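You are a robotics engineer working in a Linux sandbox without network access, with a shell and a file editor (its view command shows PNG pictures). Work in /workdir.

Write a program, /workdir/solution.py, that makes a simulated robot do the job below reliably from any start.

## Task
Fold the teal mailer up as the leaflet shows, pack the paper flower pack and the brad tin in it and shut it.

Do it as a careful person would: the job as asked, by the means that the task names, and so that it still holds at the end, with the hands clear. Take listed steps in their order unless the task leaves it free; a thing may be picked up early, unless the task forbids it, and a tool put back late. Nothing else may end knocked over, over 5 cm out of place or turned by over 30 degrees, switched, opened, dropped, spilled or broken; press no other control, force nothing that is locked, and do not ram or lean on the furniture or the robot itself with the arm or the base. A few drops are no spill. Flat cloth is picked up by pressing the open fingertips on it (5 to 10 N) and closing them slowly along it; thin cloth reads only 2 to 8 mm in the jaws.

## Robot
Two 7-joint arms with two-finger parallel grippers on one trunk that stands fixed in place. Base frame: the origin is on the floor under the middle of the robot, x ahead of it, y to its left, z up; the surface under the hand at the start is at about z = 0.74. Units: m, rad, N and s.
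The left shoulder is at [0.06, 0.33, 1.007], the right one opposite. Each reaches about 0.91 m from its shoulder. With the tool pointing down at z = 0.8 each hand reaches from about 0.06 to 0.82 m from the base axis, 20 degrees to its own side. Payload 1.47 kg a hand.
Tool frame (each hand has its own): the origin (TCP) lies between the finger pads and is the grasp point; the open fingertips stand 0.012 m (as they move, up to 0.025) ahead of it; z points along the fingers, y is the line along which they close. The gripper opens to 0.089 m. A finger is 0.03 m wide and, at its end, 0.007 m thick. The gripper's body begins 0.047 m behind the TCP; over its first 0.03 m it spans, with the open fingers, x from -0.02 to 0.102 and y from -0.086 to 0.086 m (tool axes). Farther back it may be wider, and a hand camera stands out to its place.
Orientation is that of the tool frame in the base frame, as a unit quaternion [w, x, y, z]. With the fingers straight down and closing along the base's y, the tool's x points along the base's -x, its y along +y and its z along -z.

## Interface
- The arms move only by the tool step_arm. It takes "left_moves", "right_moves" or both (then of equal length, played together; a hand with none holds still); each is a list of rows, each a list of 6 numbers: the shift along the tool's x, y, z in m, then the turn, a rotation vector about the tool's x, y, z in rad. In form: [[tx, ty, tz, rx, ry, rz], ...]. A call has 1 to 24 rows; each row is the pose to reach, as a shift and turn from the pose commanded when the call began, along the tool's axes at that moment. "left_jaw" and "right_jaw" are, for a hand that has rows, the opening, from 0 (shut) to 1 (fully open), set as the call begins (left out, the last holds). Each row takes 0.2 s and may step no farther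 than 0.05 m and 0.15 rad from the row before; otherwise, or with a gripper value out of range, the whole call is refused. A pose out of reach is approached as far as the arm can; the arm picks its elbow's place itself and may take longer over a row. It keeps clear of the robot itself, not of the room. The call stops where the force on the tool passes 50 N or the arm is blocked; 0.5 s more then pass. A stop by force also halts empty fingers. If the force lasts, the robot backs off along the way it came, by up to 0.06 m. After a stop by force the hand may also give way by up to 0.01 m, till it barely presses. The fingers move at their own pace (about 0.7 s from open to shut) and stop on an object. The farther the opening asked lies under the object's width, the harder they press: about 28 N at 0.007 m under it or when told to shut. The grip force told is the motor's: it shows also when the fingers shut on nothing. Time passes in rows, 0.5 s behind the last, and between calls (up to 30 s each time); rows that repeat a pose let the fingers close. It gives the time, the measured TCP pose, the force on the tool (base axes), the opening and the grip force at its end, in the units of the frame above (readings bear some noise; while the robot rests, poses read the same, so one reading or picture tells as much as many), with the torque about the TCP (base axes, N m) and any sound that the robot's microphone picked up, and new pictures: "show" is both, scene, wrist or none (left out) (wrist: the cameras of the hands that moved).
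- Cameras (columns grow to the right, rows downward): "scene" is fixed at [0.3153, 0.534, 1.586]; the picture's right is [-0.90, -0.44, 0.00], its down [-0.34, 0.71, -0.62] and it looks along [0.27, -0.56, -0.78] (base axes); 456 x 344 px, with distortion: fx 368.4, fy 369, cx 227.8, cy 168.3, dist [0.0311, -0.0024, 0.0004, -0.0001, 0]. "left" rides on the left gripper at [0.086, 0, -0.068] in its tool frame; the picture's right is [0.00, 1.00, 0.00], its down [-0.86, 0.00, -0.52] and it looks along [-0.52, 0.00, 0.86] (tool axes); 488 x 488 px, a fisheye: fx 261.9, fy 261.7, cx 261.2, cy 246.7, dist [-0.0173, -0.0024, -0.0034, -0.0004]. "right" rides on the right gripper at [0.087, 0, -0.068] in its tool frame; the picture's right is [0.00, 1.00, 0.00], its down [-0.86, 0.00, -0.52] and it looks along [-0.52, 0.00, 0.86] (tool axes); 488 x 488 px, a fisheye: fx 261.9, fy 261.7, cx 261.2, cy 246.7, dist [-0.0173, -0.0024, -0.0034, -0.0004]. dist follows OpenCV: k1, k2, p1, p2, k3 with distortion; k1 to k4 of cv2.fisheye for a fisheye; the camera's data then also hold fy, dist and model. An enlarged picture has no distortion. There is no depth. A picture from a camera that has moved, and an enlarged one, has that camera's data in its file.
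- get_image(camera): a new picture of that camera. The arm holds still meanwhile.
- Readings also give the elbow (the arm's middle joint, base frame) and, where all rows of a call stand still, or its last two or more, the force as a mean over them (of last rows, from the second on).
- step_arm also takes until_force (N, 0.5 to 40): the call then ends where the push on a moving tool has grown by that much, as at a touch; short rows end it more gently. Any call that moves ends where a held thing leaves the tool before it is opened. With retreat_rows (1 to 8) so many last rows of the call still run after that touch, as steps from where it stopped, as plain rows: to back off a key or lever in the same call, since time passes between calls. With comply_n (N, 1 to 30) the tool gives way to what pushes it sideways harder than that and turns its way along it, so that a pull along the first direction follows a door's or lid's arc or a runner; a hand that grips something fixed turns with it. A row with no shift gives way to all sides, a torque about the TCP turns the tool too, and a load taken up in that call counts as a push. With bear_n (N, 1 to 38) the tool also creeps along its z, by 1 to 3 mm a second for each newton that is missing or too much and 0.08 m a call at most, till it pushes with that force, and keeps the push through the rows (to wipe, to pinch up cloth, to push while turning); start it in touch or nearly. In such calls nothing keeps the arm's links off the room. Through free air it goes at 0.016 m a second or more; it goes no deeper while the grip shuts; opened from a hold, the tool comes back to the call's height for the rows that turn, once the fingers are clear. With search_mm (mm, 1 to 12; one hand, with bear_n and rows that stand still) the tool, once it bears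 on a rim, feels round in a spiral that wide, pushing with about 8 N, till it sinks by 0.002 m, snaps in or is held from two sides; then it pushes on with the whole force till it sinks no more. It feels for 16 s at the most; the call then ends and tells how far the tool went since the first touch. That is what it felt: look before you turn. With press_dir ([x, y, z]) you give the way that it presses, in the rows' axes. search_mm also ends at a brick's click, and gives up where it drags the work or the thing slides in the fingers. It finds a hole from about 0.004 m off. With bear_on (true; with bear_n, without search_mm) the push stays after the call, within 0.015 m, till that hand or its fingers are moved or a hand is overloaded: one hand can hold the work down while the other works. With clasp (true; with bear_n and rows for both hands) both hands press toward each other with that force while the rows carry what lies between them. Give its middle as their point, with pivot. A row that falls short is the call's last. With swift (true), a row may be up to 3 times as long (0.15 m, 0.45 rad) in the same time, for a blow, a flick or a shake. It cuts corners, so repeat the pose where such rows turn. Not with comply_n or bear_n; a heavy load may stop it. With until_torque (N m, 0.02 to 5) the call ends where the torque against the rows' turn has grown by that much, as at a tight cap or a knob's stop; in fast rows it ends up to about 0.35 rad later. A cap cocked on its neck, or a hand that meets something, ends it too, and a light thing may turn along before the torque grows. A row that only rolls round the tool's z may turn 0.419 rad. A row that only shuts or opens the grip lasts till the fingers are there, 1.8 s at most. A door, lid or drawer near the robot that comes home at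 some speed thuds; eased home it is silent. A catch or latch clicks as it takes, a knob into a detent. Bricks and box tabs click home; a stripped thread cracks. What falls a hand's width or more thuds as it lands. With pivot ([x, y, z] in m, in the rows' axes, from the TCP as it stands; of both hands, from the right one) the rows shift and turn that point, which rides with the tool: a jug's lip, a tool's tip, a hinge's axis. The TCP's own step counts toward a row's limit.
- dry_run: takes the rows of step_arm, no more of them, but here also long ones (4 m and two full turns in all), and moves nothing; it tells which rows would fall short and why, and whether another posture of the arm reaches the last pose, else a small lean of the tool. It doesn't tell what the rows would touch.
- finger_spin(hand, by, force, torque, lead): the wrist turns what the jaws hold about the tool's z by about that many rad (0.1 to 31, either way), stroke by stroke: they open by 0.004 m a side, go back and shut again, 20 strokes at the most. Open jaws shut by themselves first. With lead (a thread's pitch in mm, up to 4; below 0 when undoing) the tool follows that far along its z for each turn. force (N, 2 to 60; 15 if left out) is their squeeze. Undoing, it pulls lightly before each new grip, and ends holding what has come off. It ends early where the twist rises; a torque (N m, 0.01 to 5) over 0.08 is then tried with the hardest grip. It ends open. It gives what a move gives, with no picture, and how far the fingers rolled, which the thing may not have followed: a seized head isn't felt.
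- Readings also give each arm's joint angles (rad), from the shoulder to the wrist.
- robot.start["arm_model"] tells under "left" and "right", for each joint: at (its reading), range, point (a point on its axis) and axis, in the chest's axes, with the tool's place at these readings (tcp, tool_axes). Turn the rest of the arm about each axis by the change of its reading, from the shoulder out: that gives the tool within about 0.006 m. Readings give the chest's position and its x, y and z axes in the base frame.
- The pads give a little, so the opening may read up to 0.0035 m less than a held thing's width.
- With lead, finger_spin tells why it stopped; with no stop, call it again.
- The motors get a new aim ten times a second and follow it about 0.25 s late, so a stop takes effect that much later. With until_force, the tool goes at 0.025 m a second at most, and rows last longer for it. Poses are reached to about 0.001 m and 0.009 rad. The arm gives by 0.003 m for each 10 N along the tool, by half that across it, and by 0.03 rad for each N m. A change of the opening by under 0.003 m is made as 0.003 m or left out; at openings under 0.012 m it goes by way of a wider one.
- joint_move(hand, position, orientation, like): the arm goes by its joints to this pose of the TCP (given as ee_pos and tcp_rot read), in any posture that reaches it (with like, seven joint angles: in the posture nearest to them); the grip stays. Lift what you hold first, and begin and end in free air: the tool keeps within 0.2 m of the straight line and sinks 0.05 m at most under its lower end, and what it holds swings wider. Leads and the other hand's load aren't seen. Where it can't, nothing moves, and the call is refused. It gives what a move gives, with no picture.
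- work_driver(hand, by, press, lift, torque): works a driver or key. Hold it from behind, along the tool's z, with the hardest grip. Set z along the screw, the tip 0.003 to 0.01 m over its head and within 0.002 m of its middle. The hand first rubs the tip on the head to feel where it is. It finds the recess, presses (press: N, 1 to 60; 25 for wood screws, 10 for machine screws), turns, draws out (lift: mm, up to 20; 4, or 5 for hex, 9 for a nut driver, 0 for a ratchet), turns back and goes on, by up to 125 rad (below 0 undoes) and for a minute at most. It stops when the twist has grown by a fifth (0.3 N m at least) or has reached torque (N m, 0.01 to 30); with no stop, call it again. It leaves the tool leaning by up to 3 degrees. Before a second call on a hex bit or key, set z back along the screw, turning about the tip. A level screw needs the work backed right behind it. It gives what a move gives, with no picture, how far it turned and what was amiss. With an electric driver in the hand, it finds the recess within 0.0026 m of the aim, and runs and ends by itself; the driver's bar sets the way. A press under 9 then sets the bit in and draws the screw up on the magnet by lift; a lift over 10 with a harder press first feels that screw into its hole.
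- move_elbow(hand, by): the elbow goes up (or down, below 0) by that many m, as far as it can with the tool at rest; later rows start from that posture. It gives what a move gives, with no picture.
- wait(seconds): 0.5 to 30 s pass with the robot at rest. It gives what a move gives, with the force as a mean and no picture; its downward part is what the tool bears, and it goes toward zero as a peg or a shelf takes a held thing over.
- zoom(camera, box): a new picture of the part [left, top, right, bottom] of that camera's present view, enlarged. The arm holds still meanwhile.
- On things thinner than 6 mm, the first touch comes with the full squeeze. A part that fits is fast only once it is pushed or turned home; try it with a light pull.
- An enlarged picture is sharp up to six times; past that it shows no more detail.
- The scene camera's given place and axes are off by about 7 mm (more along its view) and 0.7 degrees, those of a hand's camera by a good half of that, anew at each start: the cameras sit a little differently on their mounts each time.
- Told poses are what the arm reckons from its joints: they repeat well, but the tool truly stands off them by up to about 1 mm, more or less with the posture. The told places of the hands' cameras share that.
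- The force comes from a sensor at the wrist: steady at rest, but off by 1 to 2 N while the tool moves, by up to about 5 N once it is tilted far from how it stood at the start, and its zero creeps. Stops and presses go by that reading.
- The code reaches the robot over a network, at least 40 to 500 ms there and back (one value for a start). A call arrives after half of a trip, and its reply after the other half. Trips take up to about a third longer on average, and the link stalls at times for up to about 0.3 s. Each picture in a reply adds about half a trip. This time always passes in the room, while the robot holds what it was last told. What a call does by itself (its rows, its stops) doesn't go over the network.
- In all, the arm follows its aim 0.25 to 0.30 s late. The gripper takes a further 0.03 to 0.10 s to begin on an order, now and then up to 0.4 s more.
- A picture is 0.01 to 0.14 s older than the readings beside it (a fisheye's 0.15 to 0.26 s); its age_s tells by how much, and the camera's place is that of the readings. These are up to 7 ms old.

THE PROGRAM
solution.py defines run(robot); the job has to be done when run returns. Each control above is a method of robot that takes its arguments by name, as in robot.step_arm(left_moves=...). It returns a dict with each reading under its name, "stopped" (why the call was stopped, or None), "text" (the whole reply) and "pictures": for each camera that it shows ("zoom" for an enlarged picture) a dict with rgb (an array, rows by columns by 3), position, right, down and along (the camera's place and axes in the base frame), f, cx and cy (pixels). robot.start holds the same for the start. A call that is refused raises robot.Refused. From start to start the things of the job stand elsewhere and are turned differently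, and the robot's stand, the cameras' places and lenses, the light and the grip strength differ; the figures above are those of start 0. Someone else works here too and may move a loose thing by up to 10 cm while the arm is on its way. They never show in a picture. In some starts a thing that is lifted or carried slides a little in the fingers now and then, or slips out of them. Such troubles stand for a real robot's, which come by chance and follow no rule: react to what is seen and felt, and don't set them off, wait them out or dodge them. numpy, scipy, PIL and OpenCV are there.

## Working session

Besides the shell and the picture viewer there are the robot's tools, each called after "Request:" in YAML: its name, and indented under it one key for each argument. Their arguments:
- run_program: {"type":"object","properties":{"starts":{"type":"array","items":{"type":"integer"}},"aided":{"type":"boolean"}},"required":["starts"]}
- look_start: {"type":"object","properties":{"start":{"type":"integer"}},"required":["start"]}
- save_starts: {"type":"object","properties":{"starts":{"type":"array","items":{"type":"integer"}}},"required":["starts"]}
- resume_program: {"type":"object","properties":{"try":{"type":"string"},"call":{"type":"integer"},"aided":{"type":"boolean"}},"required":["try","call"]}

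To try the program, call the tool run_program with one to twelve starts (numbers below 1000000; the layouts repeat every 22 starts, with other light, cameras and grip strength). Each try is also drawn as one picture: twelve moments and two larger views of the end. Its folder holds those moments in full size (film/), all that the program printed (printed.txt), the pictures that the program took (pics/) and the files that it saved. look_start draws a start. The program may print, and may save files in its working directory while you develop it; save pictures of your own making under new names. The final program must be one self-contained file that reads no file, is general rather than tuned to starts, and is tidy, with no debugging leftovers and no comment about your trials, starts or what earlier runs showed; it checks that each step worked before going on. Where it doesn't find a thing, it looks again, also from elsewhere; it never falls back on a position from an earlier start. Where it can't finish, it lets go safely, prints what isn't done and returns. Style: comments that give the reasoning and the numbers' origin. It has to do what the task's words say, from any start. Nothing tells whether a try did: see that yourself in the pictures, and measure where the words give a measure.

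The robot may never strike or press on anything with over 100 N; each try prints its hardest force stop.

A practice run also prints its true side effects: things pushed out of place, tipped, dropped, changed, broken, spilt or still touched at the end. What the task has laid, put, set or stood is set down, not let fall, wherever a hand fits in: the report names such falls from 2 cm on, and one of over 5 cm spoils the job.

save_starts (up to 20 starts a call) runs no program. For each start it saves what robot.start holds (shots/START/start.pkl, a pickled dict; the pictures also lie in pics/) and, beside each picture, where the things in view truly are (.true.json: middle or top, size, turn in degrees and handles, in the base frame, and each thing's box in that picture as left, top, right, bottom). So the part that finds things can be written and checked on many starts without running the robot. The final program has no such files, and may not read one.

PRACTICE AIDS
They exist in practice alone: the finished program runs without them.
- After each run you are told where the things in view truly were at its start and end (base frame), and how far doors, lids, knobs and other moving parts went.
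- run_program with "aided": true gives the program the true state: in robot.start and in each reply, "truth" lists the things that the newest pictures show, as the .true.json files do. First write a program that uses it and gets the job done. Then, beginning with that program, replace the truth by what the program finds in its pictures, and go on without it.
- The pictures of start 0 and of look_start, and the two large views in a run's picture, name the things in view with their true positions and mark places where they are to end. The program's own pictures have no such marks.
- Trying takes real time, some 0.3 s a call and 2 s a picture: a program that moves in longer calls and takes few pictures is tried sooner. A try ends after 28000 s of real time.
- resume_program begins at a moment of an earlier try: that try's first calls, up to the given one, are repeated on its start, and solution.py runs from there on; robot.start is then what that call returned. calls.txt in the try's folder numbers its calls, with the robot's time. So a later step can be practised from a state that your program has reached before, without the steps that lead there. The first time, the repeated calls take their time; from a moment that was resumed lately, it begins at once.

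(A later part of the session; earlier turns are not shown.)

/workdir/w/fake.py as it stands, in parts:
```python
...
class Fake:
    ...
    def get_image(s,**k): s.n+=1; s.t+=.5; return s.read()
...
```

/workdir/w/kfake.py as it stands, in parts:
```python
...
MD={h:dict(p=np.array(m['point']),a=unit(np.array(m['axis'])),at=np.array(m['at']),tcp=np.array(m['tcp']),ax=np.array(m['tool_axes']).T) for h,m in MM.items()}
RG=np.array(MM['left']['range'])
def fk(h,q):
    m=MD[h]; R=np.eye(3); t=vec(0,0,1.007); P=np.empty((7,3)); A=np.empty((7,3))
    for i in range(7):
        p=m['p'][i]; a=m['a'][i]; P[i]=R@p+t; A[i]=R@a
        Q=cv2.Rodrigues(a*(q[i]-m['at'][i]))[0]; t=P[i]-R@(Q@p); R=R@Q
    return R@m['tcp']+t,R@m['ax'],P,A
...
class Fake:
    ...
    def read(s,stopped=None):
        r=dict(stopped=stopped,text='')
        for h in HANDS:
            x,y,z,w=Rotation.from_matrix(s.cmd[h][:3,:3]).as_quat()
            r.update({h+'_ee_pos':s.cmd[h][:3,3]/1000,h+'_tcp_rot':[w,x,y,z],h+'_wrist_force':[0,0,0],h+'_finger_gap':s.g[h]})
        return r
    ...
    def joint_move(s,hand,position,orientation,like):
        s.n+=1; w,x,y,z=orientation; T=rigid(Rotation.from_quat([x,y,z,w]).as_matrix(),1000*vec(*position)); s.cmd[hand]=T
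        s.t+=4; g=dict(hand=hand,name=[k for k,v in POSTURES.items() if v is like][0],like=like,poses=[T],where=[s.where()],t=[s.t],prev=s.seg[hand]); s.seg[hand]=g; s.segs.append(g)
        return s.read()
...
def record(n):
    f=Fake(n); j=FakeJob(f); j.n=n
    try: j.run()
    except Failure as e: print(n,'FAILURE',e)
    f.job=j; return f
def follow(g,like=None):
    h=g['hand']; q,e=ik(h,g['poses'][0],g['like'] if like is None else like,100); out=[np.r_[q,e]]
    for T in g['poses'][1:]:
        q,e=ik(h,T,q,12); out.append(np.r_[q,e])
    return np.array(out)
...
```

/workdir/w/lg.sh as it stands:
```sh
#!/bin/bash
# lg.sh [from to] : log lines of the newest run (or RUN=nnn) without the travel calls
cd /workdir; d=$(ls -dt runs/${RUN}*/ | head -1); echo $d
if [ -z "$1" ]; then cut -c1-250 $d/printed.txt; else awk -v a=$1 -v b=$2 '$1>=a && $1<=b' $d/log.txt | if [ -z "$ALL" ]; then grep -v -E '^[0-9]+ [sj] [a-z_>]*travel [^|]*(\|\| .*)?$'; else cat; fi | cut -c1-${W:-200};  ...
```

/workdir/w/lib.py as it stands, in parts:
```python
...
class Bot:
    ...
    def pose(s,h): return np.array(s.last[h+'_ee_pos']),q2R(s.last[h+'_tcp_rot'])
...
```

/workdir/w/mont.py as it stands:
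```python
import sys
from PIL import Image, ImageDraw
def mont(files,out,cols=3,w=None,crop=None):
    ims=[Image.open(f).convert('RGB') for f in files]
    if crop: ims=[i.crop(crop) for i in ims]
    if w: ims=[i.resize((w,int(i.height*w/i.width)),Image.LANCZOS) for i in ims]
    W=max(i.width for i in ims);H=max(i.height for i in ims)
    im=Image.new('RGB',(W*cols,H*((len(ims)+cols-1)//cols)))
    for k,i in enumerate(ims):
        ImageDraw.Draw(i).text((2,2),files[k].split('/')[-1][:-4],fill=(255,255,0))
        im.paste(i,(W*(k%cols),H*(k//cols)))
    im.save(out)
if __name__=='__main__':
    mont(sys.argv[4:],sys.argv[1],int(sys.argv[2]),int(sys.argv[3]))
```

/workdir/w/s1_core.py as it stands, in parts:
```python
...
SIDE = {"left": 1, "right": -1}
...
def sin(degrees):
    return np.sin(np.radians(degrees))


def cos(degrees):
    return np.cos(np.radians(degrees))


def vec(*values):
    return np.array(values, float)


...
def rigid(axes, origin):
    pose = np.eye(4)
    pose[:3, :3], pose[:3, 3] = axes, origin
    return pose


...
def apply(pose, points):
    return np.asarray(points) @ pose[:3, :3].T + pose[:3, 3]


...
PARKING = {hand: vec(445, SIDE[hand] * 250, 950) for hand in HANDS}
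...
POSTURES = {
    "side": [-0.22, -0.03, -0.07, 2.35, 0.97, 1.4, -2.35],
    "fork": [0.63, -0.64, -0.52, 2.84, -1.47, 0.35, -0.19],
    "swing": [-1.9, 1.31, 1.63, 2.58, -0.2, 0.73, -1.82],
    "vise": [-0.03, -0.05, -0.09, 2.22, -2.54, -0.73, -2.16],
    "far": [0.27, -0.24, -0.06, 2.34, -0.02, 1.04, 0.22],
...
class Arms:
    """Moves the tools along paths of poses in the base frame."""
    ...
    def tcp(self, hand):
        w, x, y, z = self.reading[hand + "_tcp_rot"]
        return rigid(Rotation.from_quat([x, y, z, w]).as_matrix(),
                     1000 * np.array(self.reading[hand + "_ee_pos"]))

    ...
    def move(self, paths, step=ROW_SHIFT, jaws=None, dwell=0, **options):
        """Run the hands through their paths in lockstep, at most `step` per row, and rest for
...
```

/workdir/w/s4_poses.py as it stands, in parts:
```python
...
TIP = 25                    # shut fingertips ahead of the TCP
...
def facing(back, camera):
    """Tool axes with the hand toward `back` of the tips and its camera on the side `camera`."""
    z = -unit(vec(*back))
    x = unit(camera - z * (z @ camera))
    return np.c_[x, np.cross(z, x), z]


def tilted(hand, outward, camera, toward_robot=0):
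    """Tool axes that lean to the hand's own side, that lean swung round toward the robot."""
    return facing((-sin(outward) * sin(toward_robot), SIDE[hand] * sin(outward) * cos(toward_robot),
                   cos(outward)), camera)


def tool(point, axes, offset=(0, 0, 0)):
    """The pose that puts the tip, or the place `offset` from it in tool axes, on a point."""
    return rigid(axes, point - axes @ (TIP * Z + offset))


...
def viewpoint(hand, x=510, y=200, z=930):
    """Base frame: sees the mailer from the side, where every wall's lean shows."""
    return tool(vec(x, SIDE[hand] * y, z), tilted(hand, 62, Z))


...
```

View /workdir/runs/045_start13/film.png

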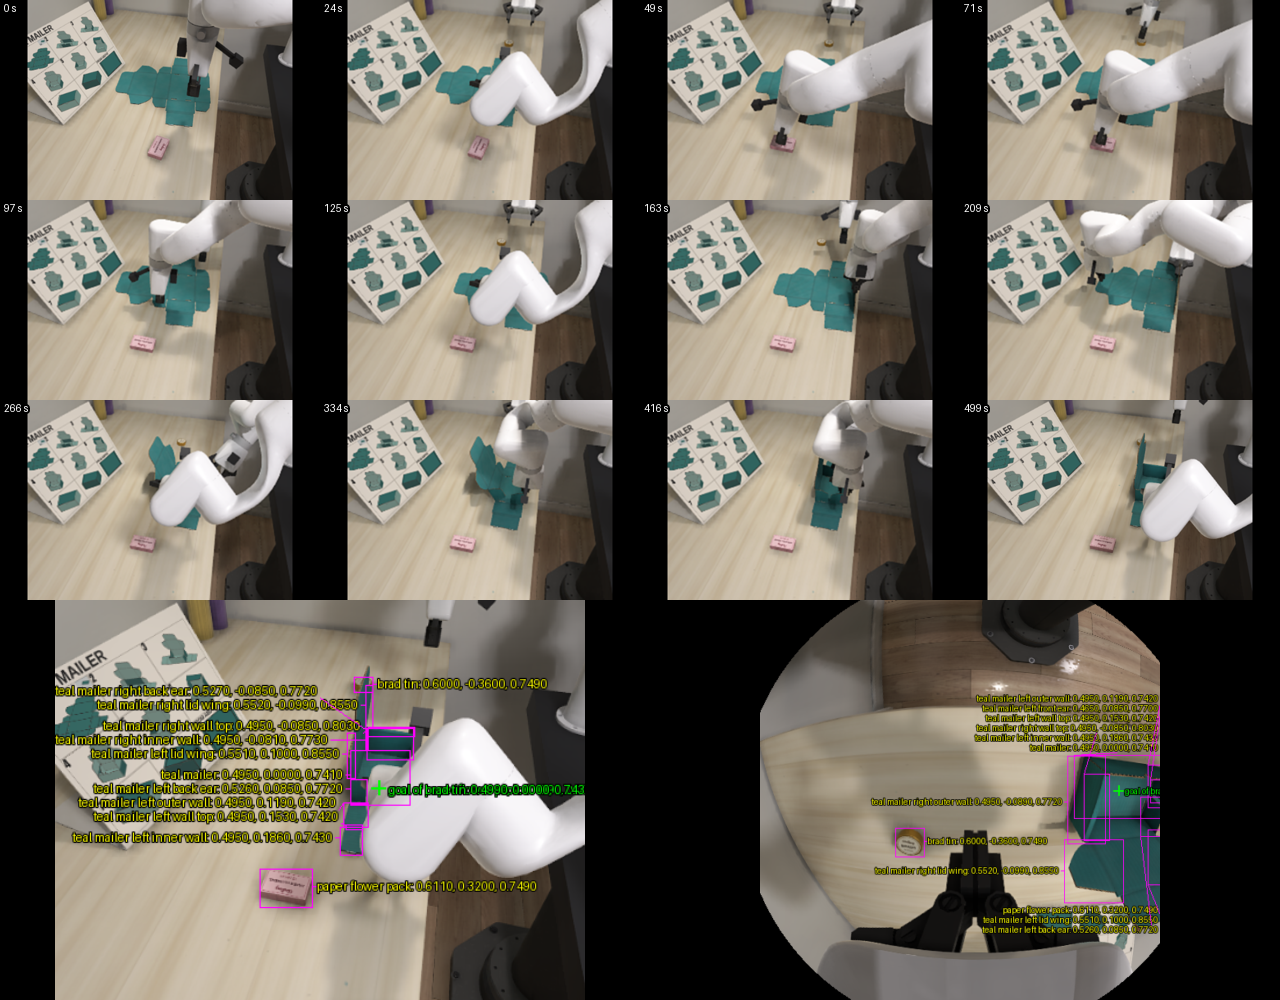

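```bash
cd /workdir && ALL=1 W=260 w/lg.sh 47 60; cat w/kfake.py; cat w/kplan.py; sed -n 1,60p w/kin.py; cat w/k2.py | head -80
```

```text
runs/045_start13/
47 s fold_side>unpinch L[-14.7 85.3 92.5] F[0.3 0. -0.1] g24.0 e0.2 || M(495,0,0,t0) RIW=92 RWT=88 RBE=89 LBE=90 RFE=90 LFE=90 ROW=90 FW=90 lid=2 flap=-1
48 s look>travel L[-44.1 250.7 185.3] F[0. 0.2 0.] g24.0 e0.7 R[-51.3 -249.4 184.4] F[0.5 -0.3 0.3] g0.0 e0.7 || M(495,0,0,t0) RIW=92 RWT=88 RBE=89 LBE=90 RFE=90 LFE=90 ROW=90 lid=2 flap=-1
49 j look>travel L[-49.1 228.6 198.2] F[0.1 0.1 -0.2] g24.0 e0.5 q[-0.35, 0.0, 0.03, 2.35, 1.0, 1.44, -2.39] || M(495,0,0,t0) RIW=92 RWT=88 RBE=89 LBE=90 RFE=90 LFE=90 ROW=90 lid=2 flap=-1
"kinematic stand-in for the real program; records per-posture segments"
import sys,pickle,json,glob,inspect
SRC=''.join(open(f'/workdir/w/{f}.py').read() for f in ('s1_core','s2_mailer','s3_vision','s4_poses','s5_task'))
exec(compile(SRC,'prog','exec'))
np.set_printoptions(precision=2,suppress=True,linewidth=200)
MM=pickle.load(open('/workdir/shots/0/start.pkl','rb'))['arm_model']
MD={h:dict(p=np.array(m['point']),a=unit(np.array(m['axis'])),at=np.array(m['at']),tcp=np.array(m['tcp']),ax=np.array(m['tool_axes']).T) for h,m in MM.items()}
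RG=np.array(MM['left']['range'])
def fk(h,q):
    m=MD[h]; R=np.eye(3); t=vec(0,0,1.007); P=np.empty((7,3)); A=np.empty((7,3))
    for i in range(7):
        p=m['p'][i]; a=m['a'][i]; P[i]=R@p+t; A[i]=R@a
        Q=cv2.Rodrigues(a*(q[i]-m['at'][i]))[0]; t=P[i]-R@(Q@p); R=R@Q
    return R@m['tcp']+t,R@m['ax'],P,A
def ik(h,T,q,it=40):
    q=np.array(q,float); p=T[:3,3]/1000; R=T[:3,:3]
    for k in range(it):
        x,Rt,P,A=fk(h,q); e=np.concatenate([p-x,0.3*cv2.Rodrigues(R@Rt.T)[0].ravel()]); n=np.linalg.norm(e)
        if n<4e-4: break
        d=x-P; J=np.vstack([A[:,1]*d[:,2]-A[:,2]*d[:,1],A[:,2]*d[:,0]-A[:,0]*d[:,2],A[:,0]*d[:,1]-A[:,1]*d[:,0],0.3*A.T])
        dq=J.T@np.linalg.solve(J@J.T+1e-4*np.eye(6),e); q=q+dq*min(1,0.3/np.abs(dq).max())
    return q,n
def truth(n):
    T={}
    for f in glob.glob(f'/workdir/shots/{n}/pics/*.true.json'):
        j=json.load(open(f)); j=j['things'] if isinstance(j,dict) else j
        for t in j: T[t['name']]=t
    return T
EDGE=[379,435,383,431,436,328,433,385,337,438,334,339,435,386,434,437,436,388,384,433,339,341]
class Fake:
    class Refused(Exception): pass
    def __init__(s,n):
        s.st=pickle.load(open(f'/workdir/shots/{n}/start.pkl','rb')); s.n=0; s.t=0; s.g={h:.0888 for h in HANDS}
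        a=Arms.__new__(Arms); a.reading=s.st; s.cmd={h:a.tcp(h) for h in HANDS}
        s.seg={h:dict(hand=h,name='start',like=s.st[h+'_joint angles'],poses=[s.cmd[h]],where=[''],t=[0]) for h in HANDS}; s.segs=list(s.seg.values())
        s.start=s.read()
    def read(s,stopped=None):
        r=dict(stopped=stopped,text='')
        for h in HANDS:
            x,y,z,w=Rotation.from_matrix(s.cmd[h][:3,:3]).as_quat()
            r.update({h+'_ee_pos':s.cmd[h][:3,3]/1000,h+'_tcp_rot':[w,x,y,z],h+'_wrist_force':[0,0,0],h+'_finger_gap':s.g[h]})
        return r
    def where(s):
        f=sys._getframe(); o=[]
        while f:
            if f.f_code.co_filename=='prog': o.append(f.f_code.co_name)
            f=f.f_back
        return '>'.join(x for x in o[::-1] if x not in('run','<lambda>','move','_call'))
    def step_arm(s,**k):
        s.n+=1; stop=None; w=s.where()
        for h in HANDS:
            rows=k.get(h+'_moves')
            if rows is None: continue
            assert 1<=len(rows)<=24
            if k.get('until_force')==3: rows=rows[:-3] or rows; stop='touch'
            if h+'_jaw' in k: assert 0<=k[h+'_jaw']<=1; s.g[h]=k[h+'_jaw']*.0888
            T0=s.cmd[h]
            for i,r in enumerate(rows):
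                T=moved(T0,1000*vec(*r[:3]),r[3:]); d,a=difference(s.cmd[h],T)
                assert np.linalg.norm(d)<=50 and np.linalg.norm(a)<=.15,'row too long'
                s.cmd[h]=T; g=s.seg[h]; d,a=difference(g['poses'][-1],T)
                if np.linalg.norm(d)>15 or np.linalg.norm(a)>.06: g['poses'].append(T); g['where'].append(w); g['t'].append(s.t+.2*i)
            n=len(rows)
        s.t+=n*.2+.8; return s.read(stop)
    def joint_move(s,hand,position,orientation,like):
        s.n+=1; w,x,y,z=orientation; T=rigid(Rotation.from_quat([x,y,z,w]).as_matrix(),1000*vec(*position)); s.cmd[hand]=T
        s.t+=4; g=dict(hand=hand,name=[k for k,v in POSTURES.items() if v is like][0],like=like,poses=[T],where=[s.where()],t=[s.t],prev=s.seg[hand]); s.seg[hand]=g; s.segs.append(g)
        return s.read()
class FakeJob(Job):
    def survey(s):
        s.arms.travel({h:survey_pose(h,530,180) for h in HANDS},'near',WIDE_OPEN); s.arms.travel({h:viewpoint(h) for h in HANDS},'side',WIDE_OPEN)
        T=truth(s.n); m=T['teal mailer']; s.shape=flat_shape(1000*m['centre'][0],1000*m['centre'][1],740,m['yaw']+90); s.edge=EDGE[s.n]
        for t in s.things:
            c=T[t.name]; t.place=vec(1000*c['centre'][0],1000*c['centre'][1],wrap(c['yaw'],180)); t.find=lambda *a,t=t:t.place
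    def views(s,hands=HANDS): s.pics+=len(hands)
    def look(s,j): s.arms.travel({h:viewpoint(h) for h in HANDS},'side',WIDE_OPEN); s.views()
    def check_back_wall(s): s.views()
    def check_grip(s,*a): pass
    def check_card(s,*a): pass
    def packed(s,t): return True
    pics=0
def record(n):
    f=Fake(n); j=FakeJob(f); j.n=n
    try: j.run()
    except Failure as e: print(n,'FAILURE',e)
    f.job=j; return f
def follow(g,like=None):
    h=g['hand']; q,e=ik(h,g['poses'][0],g['like'] if like is None else like,100); out=[np.r_[q,e]]
    for T in g['poses'][1:]:
        q,e=ik(h,T,q,12); out.append(np.r_[q,e])
    return np.array(out)
def margins(g,Q):
    h=g['hand']; q=Q[:,:7]; el=np.array([fk(h,x)[2][3] for x in q[::3]]); y=el[:,1]*SIDE[h]
    dq=np.abs(np.diff(q,axis=0)).max() if len(q)>1 else 0
    return dict(lo=(q-RG[:,0]).min(),hi=(RG[:,1]-q).min(),elz=(el[:,2].min()-.92)*5,ely=(y.min()-.08)*4,dq=(.5-dq)*2,err=.6-200*Q[:,7].max())
if __name__=='__main__':
    for k in ('fork','swing','flap pin','vise'): POSTURES.setdefault(k,[0,0,0,2,0,1,0])
    for n in map(int,sys.argv[1:]):
        f=record(n); print('start',n,'calls',f.n,'time',round(f.t),'pics',f.job.pics); seen=set()
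        for g in f.segs:
            Q=follow(g); m=margins(g,Q); w=min(m,key=m.get)
            if m[w]<.1:
                key=(g['hand'],g['name'],w,round(m[w],1))
                if key in seen: continue
                seen.add(key); q=Q[:,:7]
                i={'lo':(q-RG[:,0]).min(1).argmin(),'hi':(RG[:,1]-q).min(1).argmin(),'err':Q[:,7].argmax(),'dq':np.abs(np.diff(q,axis=0)).max(1).argmax() if len(q)>1 else 0}.get(w,0)
                print('  ',g['hand'],g['name'],w,round(m[w],2),g['where'][i],q[i])
"python w/kplan.py NAME starts... : best like-vector for a posture over all its segments"
import sys; sys.argv,args=sys.argv[:1],sys.argv[1:]
exec(open('/workdir/w/kfake.py').read().split("if __name__")[0])
for k in ('fork','swing','flap pin','vise'): POSTURES.setdefault(k,[0,0,0,2,0,1,0])
segs=[g for n in args[1:] for g in record(int(n)).segs]
for name in args[0].split(','):
    G=[];seen=set()
    for g in segs:
        key=(len(g['poses']),tuple(np.round(np.abs(g['poses'][len(g['poses'])//2][:3,3]))))
        if g['name']==name and key not in seen: seen.add(key); G.append(g)
    G.sort(key=lambda g:-len(g['poses']))
    rng=np.random.default_rng(0); C=[np.array(POSTURES[name])]; h=G[0]['hand']
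    for k in range(200):
        q,e=ik(h,G[0]['poses'][0],rng.uniform(RG[:,0]*.6,RG[:,1]*.8),60); q=(q+np.pi)%(2*np.pi)-np.pi
        if e<1e-3 and (q>RG[:,0]).all() and (q<RG[:,1]).all() and fk(h,q)[2][3][2]>.95 and all(np.abs(q-o).max()>.25 for o in C): C.append(q)
        if len(C)>45: break
    res=[]
    for i,q in enumerate(C):
        worst=(9,''); Qs=[]
        for g in G:
            Q=follow(g,q); m=margins(g,Q); w=min(m,key=m.get); worst=min(worst,(m[w],w)); Qs.append(Q)
            if worst[0]<0 and i: break
        Q=np.vstack(Qs); res.append((worst,q,Q,i))
    print(name,len(G),'segments',len(C),'candidates')
    for w,q,Q,i in [res[0]]+sorted(res[1:],key=lambda r:-r[0][0])[:5]:
        el=np.array([fk(h,x)[2][3] for x in Q[::5,:7]]); y=el[:,1]*SIDE[h]
        print(f"  {'*' if i==0 else ' '}{w[0]:5.2f} {w[1]:3s}",np.round(q,2).tolist(),' '.join(f'{a:.1f}:{b:.1f}' for a,b in zip(Q.min(0)[:7],Q.max(0)[:7])),f'y{y.min():.2f}:{y.max():.2f} z{el[:,2].min():.2f}')
import sys; sys.path.insert(0,'/workdir/w')
from lib import *
M=pickle.load(open('/workdir/shots/0/start.pkl','rb'))['arm_model']
def fk(h,q):
    m=M[h]; R=np.eye(3); t=V(0,0,1.007); P=[];A=[]
    for i in range(7):
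        p=V(*m['point'][i]);a=V(*m['axis'][i]);a/=np.linalg.norm(a)
        P.append(R@p+t);A.append(R@a)
        Q=rv(a*(q[i]-m['at'][i])); t=t+R@(p-Q@p); R=R@Q
    return R@V(*m['tcp'])+t,R@np.array(m['tool_axes']).T,np.array(P),np.array(A)
def ik(h,p,R,q0=None,it=150):
    rg=np.array(M[h]['range']); q=np.array(M[h]['at'] if q0 is None else q0,float)
    for k in range(it):
        x,Rx_,P,A=fk(h,q); e=np.r_[p-x,0.3*Rot.from_matrix(R@Rx_.T).as_rotvec()]
        if np.linalg.norm(e)<2e-4: break
        J=np.vstack([np.cross(A,x-P).T,0.3*A.T])
        dq=J.T@np.linalg.solve(J@J.T+1e-4*np.eye(6),e); dq*=min(1,0.3/np.abs(dq).max())
        q=q+dq; q[6]=(q[6]+np.pi)%(2*np.pi)-np.pi; q[:6]=np.clip(q[:6],rg[:6,0],rg[:6,1])
    return q,np.linalg.norm(e)
def ori(d,c):
    z=-V(*d)/np.linalg.norm(d); x=V(*c)-z*(V(*c)@z); x/=np.linalg.norm(x)
    return np.c_[x,np.cross(z,x),z]
def margin(h,tip,d):
    "spare reach (m): shoulder to wrist centre against the stretched arm"
    d=V(*d)/np.linalg.norm(d); S=V(.06,.33 if h=='left' else -.33,1.007)
    w=tip+d*(0.025+0.150+0.097)-S; a=w@d; r=np.linalg.norm(w-a*d)
    return 0.649-np.hypot(a,r-0.076)
if __name__=='__main__':
    print([np.linalg.norm(np.array(M['left']['point'][i+1])-M['left']['point'][i]).round(4) for i in range(6)])
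    s=lambda a:np.sin(np.radians(a)); c=lambda a:np.cos(np.radians(a))
    for x0 in (.40,.46,.49):
        print(x0,'front overfold',[round(margin('right',V(x0-.0535-.035*c(a),-.04,.741+.035*s(a)),(-c(a),0,s(a))),3) for a in (45,90,120,140)],
         'wing',[round(margin('right',V(x0+.0535+.125*c(a),-.065,.741+.125*s(a)),(.4*c(a),-.9,.4*s(a))),3) for a in (30,90,140)],
         'behind',round(margin('right',V(x0+.085,-.07,.785),(.6,-.7,.38)),3),'hold back',round(margin('left',V(x0+.09,.05,.743),(.2,.3,1)),3))
import sys; sys.path.insert(0,'/workdir/w')
from lib import *
M=pickle.load(open('/workdir/shots/0/start.pkl','rb'))['arm_model']
np.set_printoptions(precision=2)
class F:
    def __init__(s,x,y=0,th=0): s.c=V(x,y,.74); s.R=Rz(th)
    W=Dev.W; at=Dev.at
def follow(h,q,way,step=.015,ang=.06):
    out=[]; p,R=fk(M[h],q)[:2]
    for p1,R1 in way:
        w=Rot.from_matrix(R.T@R1).as_rotvec(); n=int(max(1,np.linalg.norm(p1-p)/step,np.linalg.norm(w)/ang))
        for k in range(1,n+1): q,e=ik(M[h],p+(p1-p)*k/n,R@rv(w*k/n),q,it=30); out.append(np.r_[q,e])
        p,R=p1,R1
    return np.array(out)
def check(name,h,way,j3=0):
    q=posture(M[h],way[0],j3); Q=follow(h,q,way)
    el=np.array([fk(M[h],x[:7])[2][3] for x in Q[::3]])
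    print(f'{name:14s}',' '.join(f'{a:5.2f}:{b:5.2f}' for a,b in zip(Q.min(0)[:7],Q.max(0)[:7])),f'e{Q[:,7].max():.3f} dq{np.abs(np.diff(Q[:,:7],axis=0)).max():.2f} elbow',el.min(0))
def family(h,pose,n=40,seed=0):
    rng=np.random.default_rng(seed); rg=np.array(M[h]['range']); out=[]
    for k in range(n*4):
        q,e=ik(M[h],*pose,rng.uniform(rg[:,0]*.6,rg[:,1]*.8),it=60); q=(q+np.pi)%(2*np.pi)-np.pi
        if e<1e-3 and (q>rg[:,0]).all() and (q<rg[:,1]).all() and fk(M[h],q)[2][3][2]>.95 and all(np.abs(q-o).max()>.25 for o in out): out.append(q)
        if len(out)>=n: break
    return out
def score(h,Q):
    rg=np.array(M[h]['range']); q=Q[:,:7]
    return min((q-rg[:,0]).min(),(rg[:,1]-q).min()+.1,.4)-30*Q[:,7].max()-2*max(0,np.abs(np.diff(q,axis=0)).max()-.15)
def search(name,h,way,n=24,top=2):
    res=[]
    for q in family(h,way[0],n):
        Q=follow(h,q,way,.03,.1); res.append((score(h,Q),q,Q))
    res.sort(key=lambda r:-r[0])
    for s,q,Q in res[:top]:
        el=np.array([fk(M[h],x[:7])[2][3] for x in Q[::3]])
        print(f'{name:12s} {s:5.2f}',q,' '.join(f'{a:5.2f}:{b:5.2f}' for a,b in zip(Q.min(0)[:7],Q.max(0)[:7])),f'e{Q[:,7].max():.3f} dq{np.abs(np.diff(Q[:,:7],axis=0)).max():.2f} elb',el.min(0))
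```

```bash
cd /workdir && cat > w/kjm.py <<'E'
"joint moves of the whole job: deviation and sink of the linear joint path"
import sys; sys.argv,args=sys.argv[:1],sys.argv[1:]
exec(open('/workdir/w/kfake.py').read().split("if __name__")[0])
def metric(h,q0,q1):
    P=np.array([fk(h,q0+(q1-q0)*k)[0] for k in np.linspace(0,1,30)]); a,b=P[0],P[-1]
    dev=np.linalg.norm(P-(a+b)/2,axis=1).max()
    return dev,min(a[2],b[2])-P[:,2].min(),P
if __name__=='__main__':
  for n in map(int,args):
    f=record(n); seen=set()
    for g in f.segs:
        if 'prev' not in g: continue
        h=g['hand']; q0=follow(g['prev'])[-1,:7]; q1=follow(g)[0,:7]; dev,sink,P=metric(h,q0,q1)
        key=(g['prev']['name'],g['name'],round(dev,2))
        if key in seen: continue
        seen.add(key)
        print(f"{g['t'][0]:4.0f} {h[0]} {g['prev']['name']:>6}>{g['name']:6} dev {dev:.2f} sink {sink:.2f} ymin {(P[:,1]*SIDE[h]).min():.2f} xmax {P[:,0].max():.2f} {g['where'][0][:40]}")
E
python3 w/kjm.py 13
```

```text
   5 l  start>near   dev 0.15 sink 0.14 ymin 0.22 xmax 0.45 travel
   9 r  start>near   dev 0.16 sink 0.15 ymin 0.22 xmax 0.45 travel
  18 l   near>side   dev 0.18 sink 0.10 ymin 0.21 xmax 0.44 travel
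  29 l   side>far    dev 0.06 sink 0.04 ymin 0.24 xmax 0.44 raise_front_wall>bring_to_edge>tidy>set_
  51 r   side>far    dev 0.05 sink 0.04 ymin 0.25 xmax 0.44 raise_front_wall>bring_to_edge>tidy>set_
  71 l    far>side   dev 0.03 sink 0.02 ymin 0.24 xmax 0.44 raise_front_wall>bring_to_edge>travel
  75 r    far>side   dev 0.06 sink 0.04 ymin 0.25 xmax 0.44 raise_front_wall>bring_to_edge>travel
 111 l    far>side   dev 0.05 sink 0.03 ymin 0.24 xmax 0.44 raise_front_wall>bring_to_edge>travel
 122 r   side>far    dev 0.03 sink 0.02 ymin 0.25 xmax 0.44 raise_front_wall>pin>travel>travel
 136 l   side>fork   dev 0.16 sink 0.07 ymin 0.25 xmax 0.46 raise_front_wall>travel>travel
 164 l   fork>side   dev 0.08 sink 0.05 ymin 0.25 xmax 0.44 travel
 176 r   side>swing  dev 0.23 sink 0.19 ymin 0.20 xmax 0.44 raise_back_wall>grip_front_wall>pinch>tr
 190 l   side>press  dev 0.03 sink 0.02 ymin 0.25 xmax 0.44 raise_back_wall>pin>travel>travel
 229 l  press>side   dev 0.03 sink 0.02 ymin 0.25 xmax 0.44 travel
 233 r  swing>side   dev 0.22 sink 0.18 ymin 0.20 xmax 0.44 travel
 241 r   side>vise   dev 0.26 sink 0.07 ymin 0.24 xmax 0.63 fold_ears>grip_front_wall>pinch>travel>t
 255 l   side>side   dev 0.00 sink 0.00 ymin 0.25 xmax 0.44 fold_ears>travel>travel
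 294 l   side>side   dev 0.01 sink 0.00 ymin 0.24 xmax 0.45 travel
 298 r   vise>side   dev 0.26 sink 0.07 ymin 0.24 xmax 0.64 travel
 385 r   side>near   dev 0.19 sink 0.11 ymin 0.21 xmax 0.44 fold_side>square_walls>travel>travel
 403 l   vise>near   dev 0.22 sink 0.09 ymin 0.11 xmax 0.60 fold_side>square_walls>pinch>travel>trav
 416 r   near>side   dev 0.25 sink 0.16 ymin 0.22 xmax 0.44 fold_side>square_walls>travel
 423 r   side>roll   dev 0.26 sink 0.21 ymin 0.22 xmax 0.60 fold_side>travel>travel
 469 l   near>side   dev 0.24 sink 0.14 ymin 0.23 xmax 0.44 travel
 473 r   roll>side   dev 0.22 sink 0.06 ymin 0.25 xmax 0.66 travel
 481 r   side>near   dev 0.25 sink 0.14 ymin 0.23 xmax 0.44 fold_side>pinch>travel>travel
 579 l   near>side   dev 0.26 sink 0.14 ymin 0.22 xmax 0.44 travel
 626 l   side>wing   dev 0.27 sink 0.13 ymin 0.18 xmax 0.44 crease_flap>pinch>travel>travel
 637 r   side>flap   dev 0.00 sink 0.00 ymin 0.25 xmax 0.45 crease_flap>pinch>travel>travel
 659 l   wing>side   dev 0.27 sink 0.13 ymin 0.18 xmax 0.44 travel
 663 r   flap>side   dev 0.00 sink 0.00 ymin 0.25 xmax 0.45 travel
 704 r   wing>press  dev 0.30 sink 0.24 ymin 0.25 xmax 0.44 shut_lid>travel>travel
 739 l   wing>side   dev 0.32 sink 0.20 ymin 0.24 xmax 0.44 travel
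 743 r  press>side   dev 0.04 sink 0.03 ymin 0.24 xmax 0.44 travel
```

```bash
cd /workdir && tail -4 runs/045*/calls.txt; cat w/s1_core.py w/s2_mailer.py w/s3_vision.py w/s4_poses.py > solution.py; cat >> solution.py <<'E'

def run(robot):
    a = Arms(robot)
    def jm(hand, pose, posture, tag):
        x, y, z, w = Rotation.from_matrix(pose[:3, :3]).as_quat().tolist()
        t0 = a.reading['time']
        try:
            a.reading = robot.joint_move(hand=hand, like=POSTURES[posture] if isinstance(posture, str) else posture, position=(pose[:3, 3] / 1000).tolist(), orientation=[w, x, y, z])
            print(tag, 'ok', round(a.reading['time'] - t0, 1), np.round(a.reading[hand + '_joint angles'], 2), a.reading['stopped']); return True
        except robot.Refused as r:
            print(tag, 'REFUSED', r); return False
    q0 = list(a.reading['right_joint angles']); T0 = a.tcp('right'); print(np.round(q0, 2))
    P = PARKING['right']; side = viewpoint('right')[:3, :3]
    for k in range(2):
        if jm('right', rigid(side, P), 'side', 'direct'): jm('right', T0, q0, ' back')
    if jm('right', rigid(side, P + (0, -70, 60)), 'side', 'higher'): jm('right', T0, q0, ' back')
    if jm('right', rigid(side, P + (0, -120, 150)), 'side', 'higher2'): jm('right', T0, q0, ' back')
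    if jm('right', rigid(facing(Z, X), P), 'far', 'far'): jm('right', T0, q0, ' back')
    if jm('right', rigid(facing(Z, -X), P), 'near', 'near'):
        jm('right', rigid(side, P), 'side', ' side'); jm('right', T0, q0, ' back')
    if jm('right', rigid(tilted('right', 62, -X), P), 'roll', 'roll62'):
        jm('right', rigid(side, P), 'side', ' side')
E
```

```text
218 491.0 s step_arm
219 492.5 s step_arm
220 494.6 s step_arm
221 498.5 s joint_move
```

Request:
resume_program:
  try: "045_start13"
  call: 221

```text
start 13: the program ran to its end; ended at 564 s after 15 calls; force stops 0; side effects: none; picture: runs/046_start13/film.png
truly, at the start (base frame, m): teal mailer middle [0.536, -0.007, 0.741], turned -84.0 degrees; paper flower pack middle [0.558, 0.322, 0.749], turned 82.0 degrees; teal mailer inside top [0.54, -0.007, 0.743], turned -84.0 degrees; brad tin middle [0.56, -0.358, 0.749], turned 81.0 degrees; teal mailer left inner wall middle [0.516, 0.178, 0.741], turned to 0.0 degrees (shut 90.0, open 0.0); teal mailer left wall top middle [0.519, 0.145, 0.741], turned to 0.0 degrees (shut 90.0, open 0.0); teal mailer right inner wall middle [0.556, -0.192, 0.741], turned to 0.0 degrees (shut 90.0, open 0.0); teal mailer right wall top middle [0.552, -0.159, 0.741], turned to 0.0 degrees (shut 90.0, open 0.0); teal mailer left outer wall middle [0.523, 0.111, 0.741], turned to -0.0 degrees (shut 90.0, open 0.0); teal mailer right front ear middle [0.465, -0.124, 0.741], turned to -0.0 degrees (shut 90.0, open 0.0); teal mailer left front ear middle [0.442, 0.092, 0.741], turned to -0.0 degrees (shut 90.0, open 0.0); teal mailer right outer wall middle [0.549, -0.125, 0.741], turned to -0.0 degrees (shut 90.0, open 0.0); teal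 mailer left back ear middle [0.606, 0.11, 0.741], turned to 0.0 degrees (shut 90.0, open 0.0); teal mailer right back ear middle [0.63, -0.106, 0.741], turned to 0.0 degrees (shut 90.0, open 0.0); teal mailer front wall middle [0.453, -0.016, 0.741], turned to 0.0 degrees (shut 90.0, open 0.0); teal mailer left lid wing middle [0.691, 0.11, 0.741], turned to 0.0 degrees (shut 90.0, open 0.0)
truly, at the end (base frame, m): teal mailer middle [0.479, 0.02, 0.741], turned -90.0 degrees; paper flower pack middle [0.611, 0.32, 0.749], turned 0.0 degrees; teal mailer inside top [0.483, 0.02, 0.743], turned -90.0 degrees; brad tin middle [0.6, -0.36, 0.749], turned 81.0 degrees; teal mailer left lid wing middle [0.532, 0.119, 0.855], turned to 0.3 degrees (shut 90.0, open 0.0); teal mailer right lid wing middle [0.53, -0.08, 0.855], turned to 0.1 degrees (shut 90.0, open 0.0); teal mailer left inner wall middle [0.48, 0.206, 0.742], turned to 0.2 degrees (shut 90.0, open 0.0); teal mailer left wall top middle [0.48, 0.173, 0.742], turned to 0.9 degrees (shut 90.0, open 0.0); teal mailer left front ear middle [0.449, 0.105, 0.771], turned to 89.5 degrees (shut 90.0, open 0.0); teal mailer right wall top middle [0.478, -0.065, 0.803], turned to 88.2 degrees (shut 90.0, open 0.0); teal mailer left outer wall middle [0.48, 0.139, 0.742], turned to 0.1 degrees (shut 90.0, open 0.0); teal mailer left back ear middle [0.51, 0.105, 0.771], turned to 89.9 degrees (shut 90.0, open 0.0); teal mailer tuck flap middle [0.528, 0.02, 0.933], turned to -0.3 degrees (shut 90.0, open 0.0); teal mailer right outer wall middle [0.478, -0.068, 0.772], turned to 89.5 degrees (shut 90.0, open 0.0); teal mailer right front ear middle [0.448, -0.065, 0.771], turned to 89.5 degrees (shut 90.0, open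 0.0); teal mailer right inner wall middle [0.478, -0.061, 0.773], turned to 91.2 degrees (shut 90.0, open 0.0)
truly, parts that move: teal mailer left inner wall turns from 90 (shut) to 0 (open) degrees: 0 at the start, 0 to 0.3 on the way, 0.2 at the end; teal mailer left wall top turns from 90 (shut) to 0 (open) degrees: 0 at the start, 0 to 0.9 on the way, 0.9 at the end; teal mailer right inner wall turns from 90 (shut) to 0 (open) degrees: 0 at the start, 0 to 109.2 on the way, 91.2 at the end; teal mailer right wall top turns from 90 (shut) to 0 (open) degrees: 0 at the start, 0 to 98.5 on the way, 88.2 at the end; teal mailer left outer wall turns from 90 (shut) to 0 (open) degrees: -0 at the start, -0 to 14.4 on the way, 0.1 at the end; teal mailer right front ear turns from 90 (shut) to 0 (open) degrees: -0 at the start, -0 to 90.1 on the way, 89.5 at the end; teal mailer left front ear turns from 90 (shut) to 0 (open) degrees: -0 at the start, -0 to 90.7 on the way, 89.5 at the end; teal mailer right outer wall turns from 90 (shut) to 0 (open) degrees: -0 at the start, -0 to 90.4 on the way, 89.5 at the end
[-0.47  0.36  0.87  1.77  2.84 -1.15  0.49]
direct ok 4.2 [-0.45 -0.    0.13  2.35  1.    1.44 -2.39] None
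 back ok 4.6 [-0.47  0.36  0.86  1.77  2.85 -1.14  0.48] None
direct ok 4.9 [-0.64  0.    0.31  2.35  1.    1.44 -2.39] None
 back ok 5.0 [-0.47  0.36  0.86  1.77  2.85 -1.14  0.48] None
higher ok 4.6 [-0.65 -0.01  0.14  2.18  0.89  1.66 -2.33] None
 back ok 4.1 [-0.45  0.36  0.85  1.77  2.85 -1.15  0.48] None
higher2 ok 4.2 [-0.73  0.    0.1   1.92  0.86  1.91 -2.21] None
 back ok 4.5 [-0.45  0.35  0.84  1.77  2.86 -1.14  0.48] None
far ok 4.4 [ 0.25 -0.23 -0.04  2.34 -0.01  1.04  0.22] None
 back ok 4.0 [-0.47  0.36  0.87  1.77  2.85 -1.14  0.48] None
near ok 5.9 [-1.35  1.11  1.97  2.25 -0.97  1.56 -2.15] None
 side ok 3.5 [-0.41  0.    0.08  2.35  1.01  1.44 -2.4 ] None
 back ok 4.1 [-0.47  0.37  0.87  1.77  2.84 -1.15  0.49] None
roll62 ok 2.9 [-1.27  1.47  1.73  1.89  2.64 -1.09  0.45] None
 side ok 4.3 [-0.42 -0.    0.1   2.35  1.01  1.44 -2.39] None
```

```bash
cd /workdir; ls shots/0/pics; python3 w/mont.py /tmp/m.png 4 380 $(for n in 0 1 2 3 4 5 6 7 8 9 10 11; do ls shots/$n/pics/*scene.png | head -1; done)
```

```text
000_left.json
000_left.png
000_left.true.json
000_right.json
000_right.png
000_right.true.json
000_scene.json
000_scene.png
000_scene.true.json
```

View /tmp/m.png

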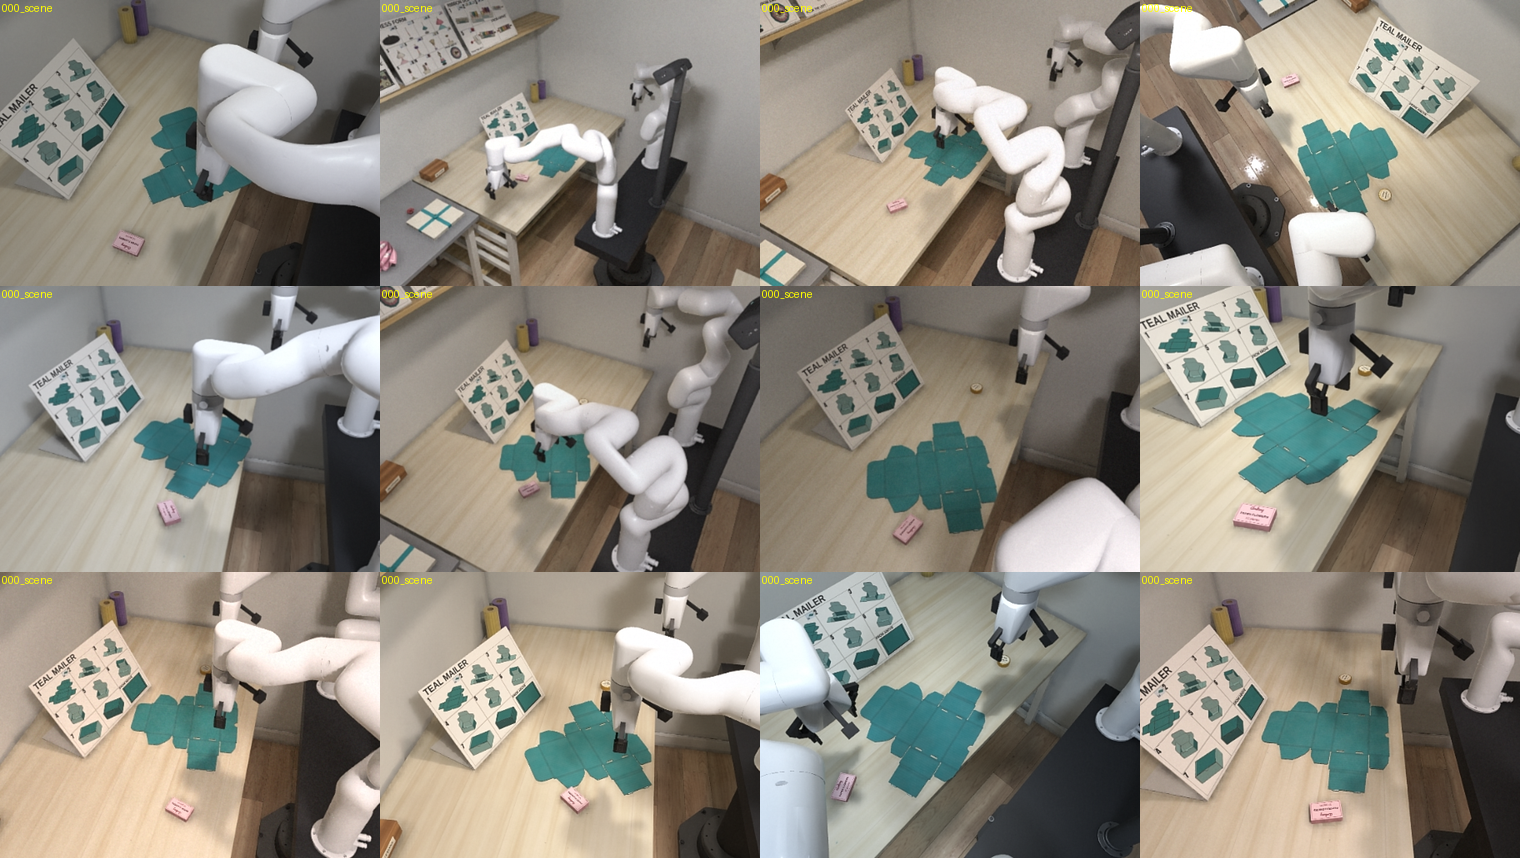

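```bash
cd /workdir && cat > /tmp/wall.py <<'E'
import json,cv2,numpy as np
out=[]
for n in range(22):
    c=json.load(open(f'shots/{n}/pics/000_scene.json')); im=cv2.imread(f'shots/{n}/pics/000_scene.png')
    xs,ys=np.arange(1.2,0.2,-.005),np.arange(0.2,-1.2,-.005)
    P=np.stack(np.meshgrid(xs,ys,[.74],indexing='ij'),-1)[:,:,0]-c['position']
    L=P@np.array([c['right'],c['down'],c['along']]).T
    u=L[...,0]/L[...,2]*c['f']+c['cx']; v=L[...,1]/L[...,2]*c['f']+c['cy']
    o=cv2.remap(im,np.float32(u),np.float32(v),1)
    for y in (-.6,-.8,-1.0): o[:,int((0.2-y)/.005)]=(0,0,255)
    cv2.putText(o,str(n),(2,14),0,.5,(0,255,255)); out.append(o)
out+= [out[0]*0]*2
cv2.imwrite('/tmp/m.png',np.vstack([np.hstack(out[i:i+6]) for i in range(0,24,6)]))
E
python3 /tmp/wall.py
```

```text
(no output)
```

View /tmp/m.png

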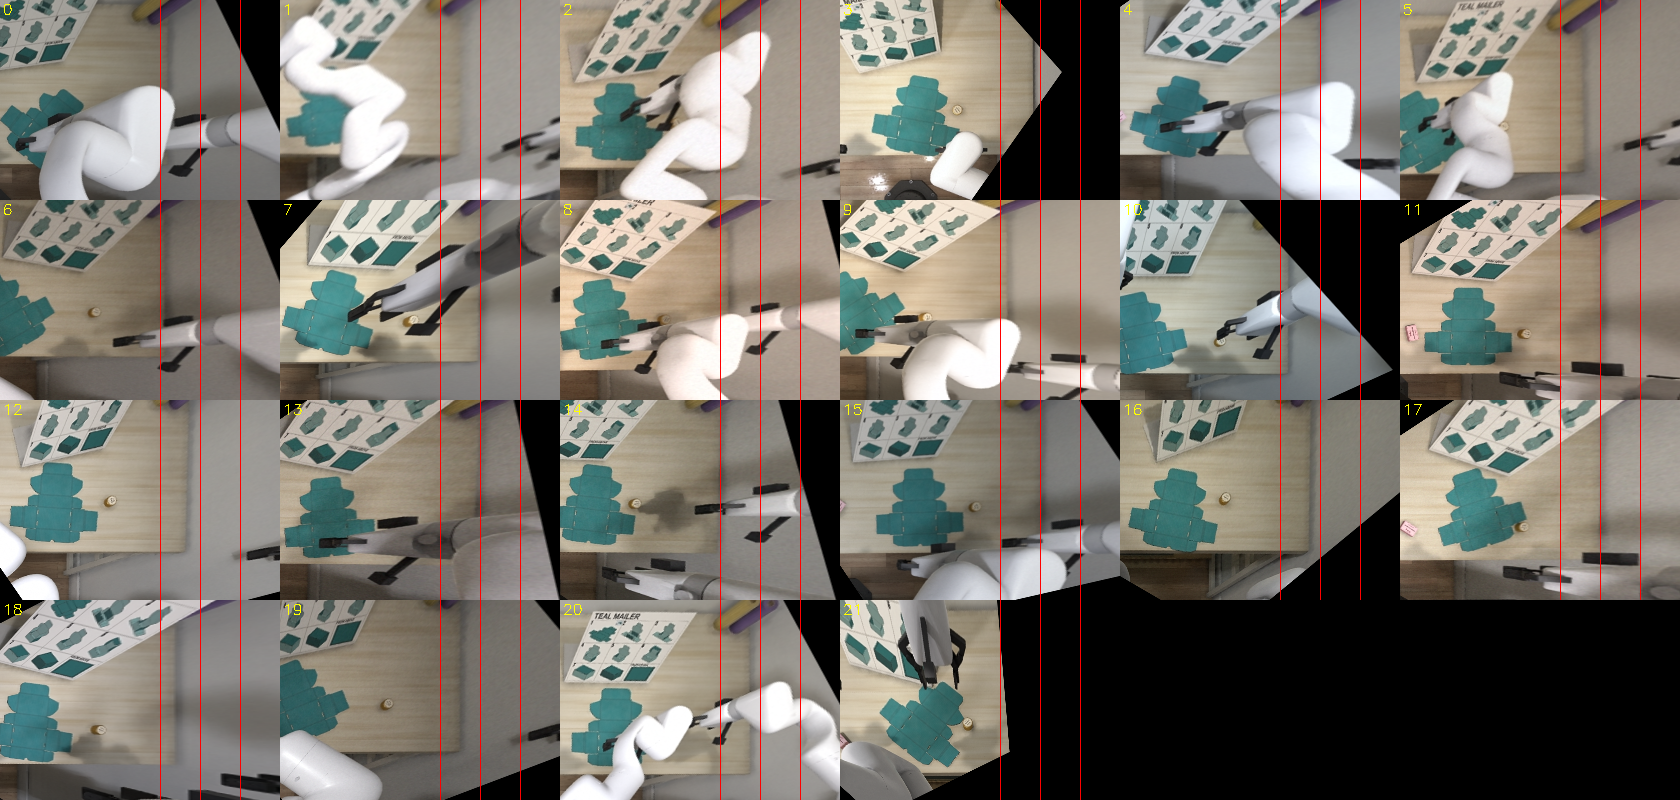

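```bash
cd /workdir && cat > w/kwall.py <<'E'
"outward extent of the links per posture segment and in linear joint moves"
import sys; sys.argv,args=sys.argv[:1],sys.argv[1:]
exec(open('/workdir/w/kfake.py').read().split("if __name__")[0])
def body(h,q):
    x,R,P,A=fk(h,q); return np.vstack([P[3],P[4],P[5],P[6],x-R[:,2]*.2,x+R@vec(.1,0,-.1)*1,x])
for n in map(int,args):
    f=record(n); out={}
    for g in f.segs:
        h=g['hand']
        if h!='right': continue
        Q=follow(g)[:,:7]; B=np.array([-body(h,q)[:,1] for q in Q]); k=g['name']
        out[k]=np.maximum(out.get(k,0),B.max(0))
        if 'prev' in g:
            q0=follow(g['prev'])[-1,:7]; B=np.array([-body(h,q0+(Q[0]-q0)*t)[:,1] for t in np.linspace(0,1,20)]); k=g['prev']['name']+'>'+g['name']
            out[k]=np.maximum(out.get(k,0),B.max(0))
    for k,v in out.items(): print(f'{k:14s}',v)
print(MD['right']['p'],RG)
E
python3 w/kwall.py 9
```

```text
start          [0.44 0.29 0.29 0.25 0.25 0.25 0.25]
near           [0.59 0.35 0.35 0.27 0.28 0.27 0.25]
start>near     [0.54 0.31 0.31 0.25 0.25 0.25 0.29]
side           [0.36 0.44 0.44 0.38 0.43 0.29 0.25]
near>side      [0.59 0.44 0.44 0.38 0.43 0.29 0.25]
far            [0.35 0.31 0.31 0.29 0.3  0.28 0.25]
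side>far       [0.35 0.44 0.44 0.38 0.43 0.29 0.26]
far>side       [0.35 0.44 0.44 0.38 0.43 0.29 0.26]
swing          [0.62 0.47 0.47 0.39 0.43 0.3  0.25]
side>swing     [0.61 0.47 0.47 0.39 0.43 0.3  0.27]
swing>side     [0.61 0.46 0.46 0.39 0.43 0.3  0.26]
vise           [0.34 0.37 0.37 0.3  0.32 0.38 0.25]
side>vise      [0.35 0.44 0.44 0.44 0.45 0.4  0.48]
vise>side      [0.35 0.44 0.44 0.44 0.45 0.39 0.48]
side>side      [0.35 0.44 0.44 0.38 0.43 0.29 0.25]
side>near      [0.58 0.44 0.44 0.38 0.43 0.29 0.25]
roll           [0.59 0.48 0.48 0.41 0.45 0.36 0.27]
side>roll      [0.59 0.45 0.45 0.38 0.43 0.39 0.26]
roll>side      [0.42 0.44 0.44 0.38 0.43 0.4  0.29]
flap           [0.35 0.45 0.45 0.39 0.43 0.38 0.25]
side>flap      [0.35 0.45 0.45 0.39 0.43 0.38 0.25]
flap>side      [0.35 0.44 0.44 0.39 0.43 0.38 0.25]
wing           [0.61 0.41 0.41 0.31 0.33 0.25 0.25]
side>wing      [0.61 0.44 0.44 0.38 0.43 0.29 0.25]
press          [0.33 0.26 0.26 0.25 0.25 0.35 0.25]
wing>press     [0.59 0.32 0.32 0.32 0.29 0.42 0.42]
press>side     [0.35 0.44 0.44 0.38 0.43 0.36 0.25]
[[ 0.06 -0.33  0.  ]
 [ 0.06 -0.33  0.  ]
 [ 0.04 -0.46  0.26]
 [ 0.09 -0.43  0.28]
 [ 0.37 -0.23  0.26]
 [ 0.37 -0.23  0.26]
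 [ 0.43 -0.18  0.16]] [[-3.05  3.05]
 [-2.02  2.06]
 [-3.05  3.05]
 [-0.05  3.16]
 [-3.05  3.05]
 [-1.66  3.11]
 [-3.05  3.05]]
```

```bash
cd /workdir && cat w/s1_core.py w/s2_mailer.py w/s3_vision.py w/s4_poses.py > solution.py; cat >> solution.py <<'E'

def run(robot):
    a = Arms(robot)
    axes = facing((0, sin(60), cos(60)), Z)
    a.move({'right': [rigid(a.aim['right'][:3, :3], (420, -330, 1000))]}, jaws={'right': 0})
    a.move({'right': [tool(vec(420, -480, 950), axes)]})
    robot.get_image(camera='right')
    try:
        a.move({'right': [tool(vec(420, -760, 950), axes)]}, step=20, until_force=3)
    except Miss as m: print(m)
    print(apply(a.tcp('right'), TIP * Z), a.reading['right_elbow'])
    a.move({'right': [tool(vec(420, -500, 950), axes)]})
E
```

```text
(no output)
```

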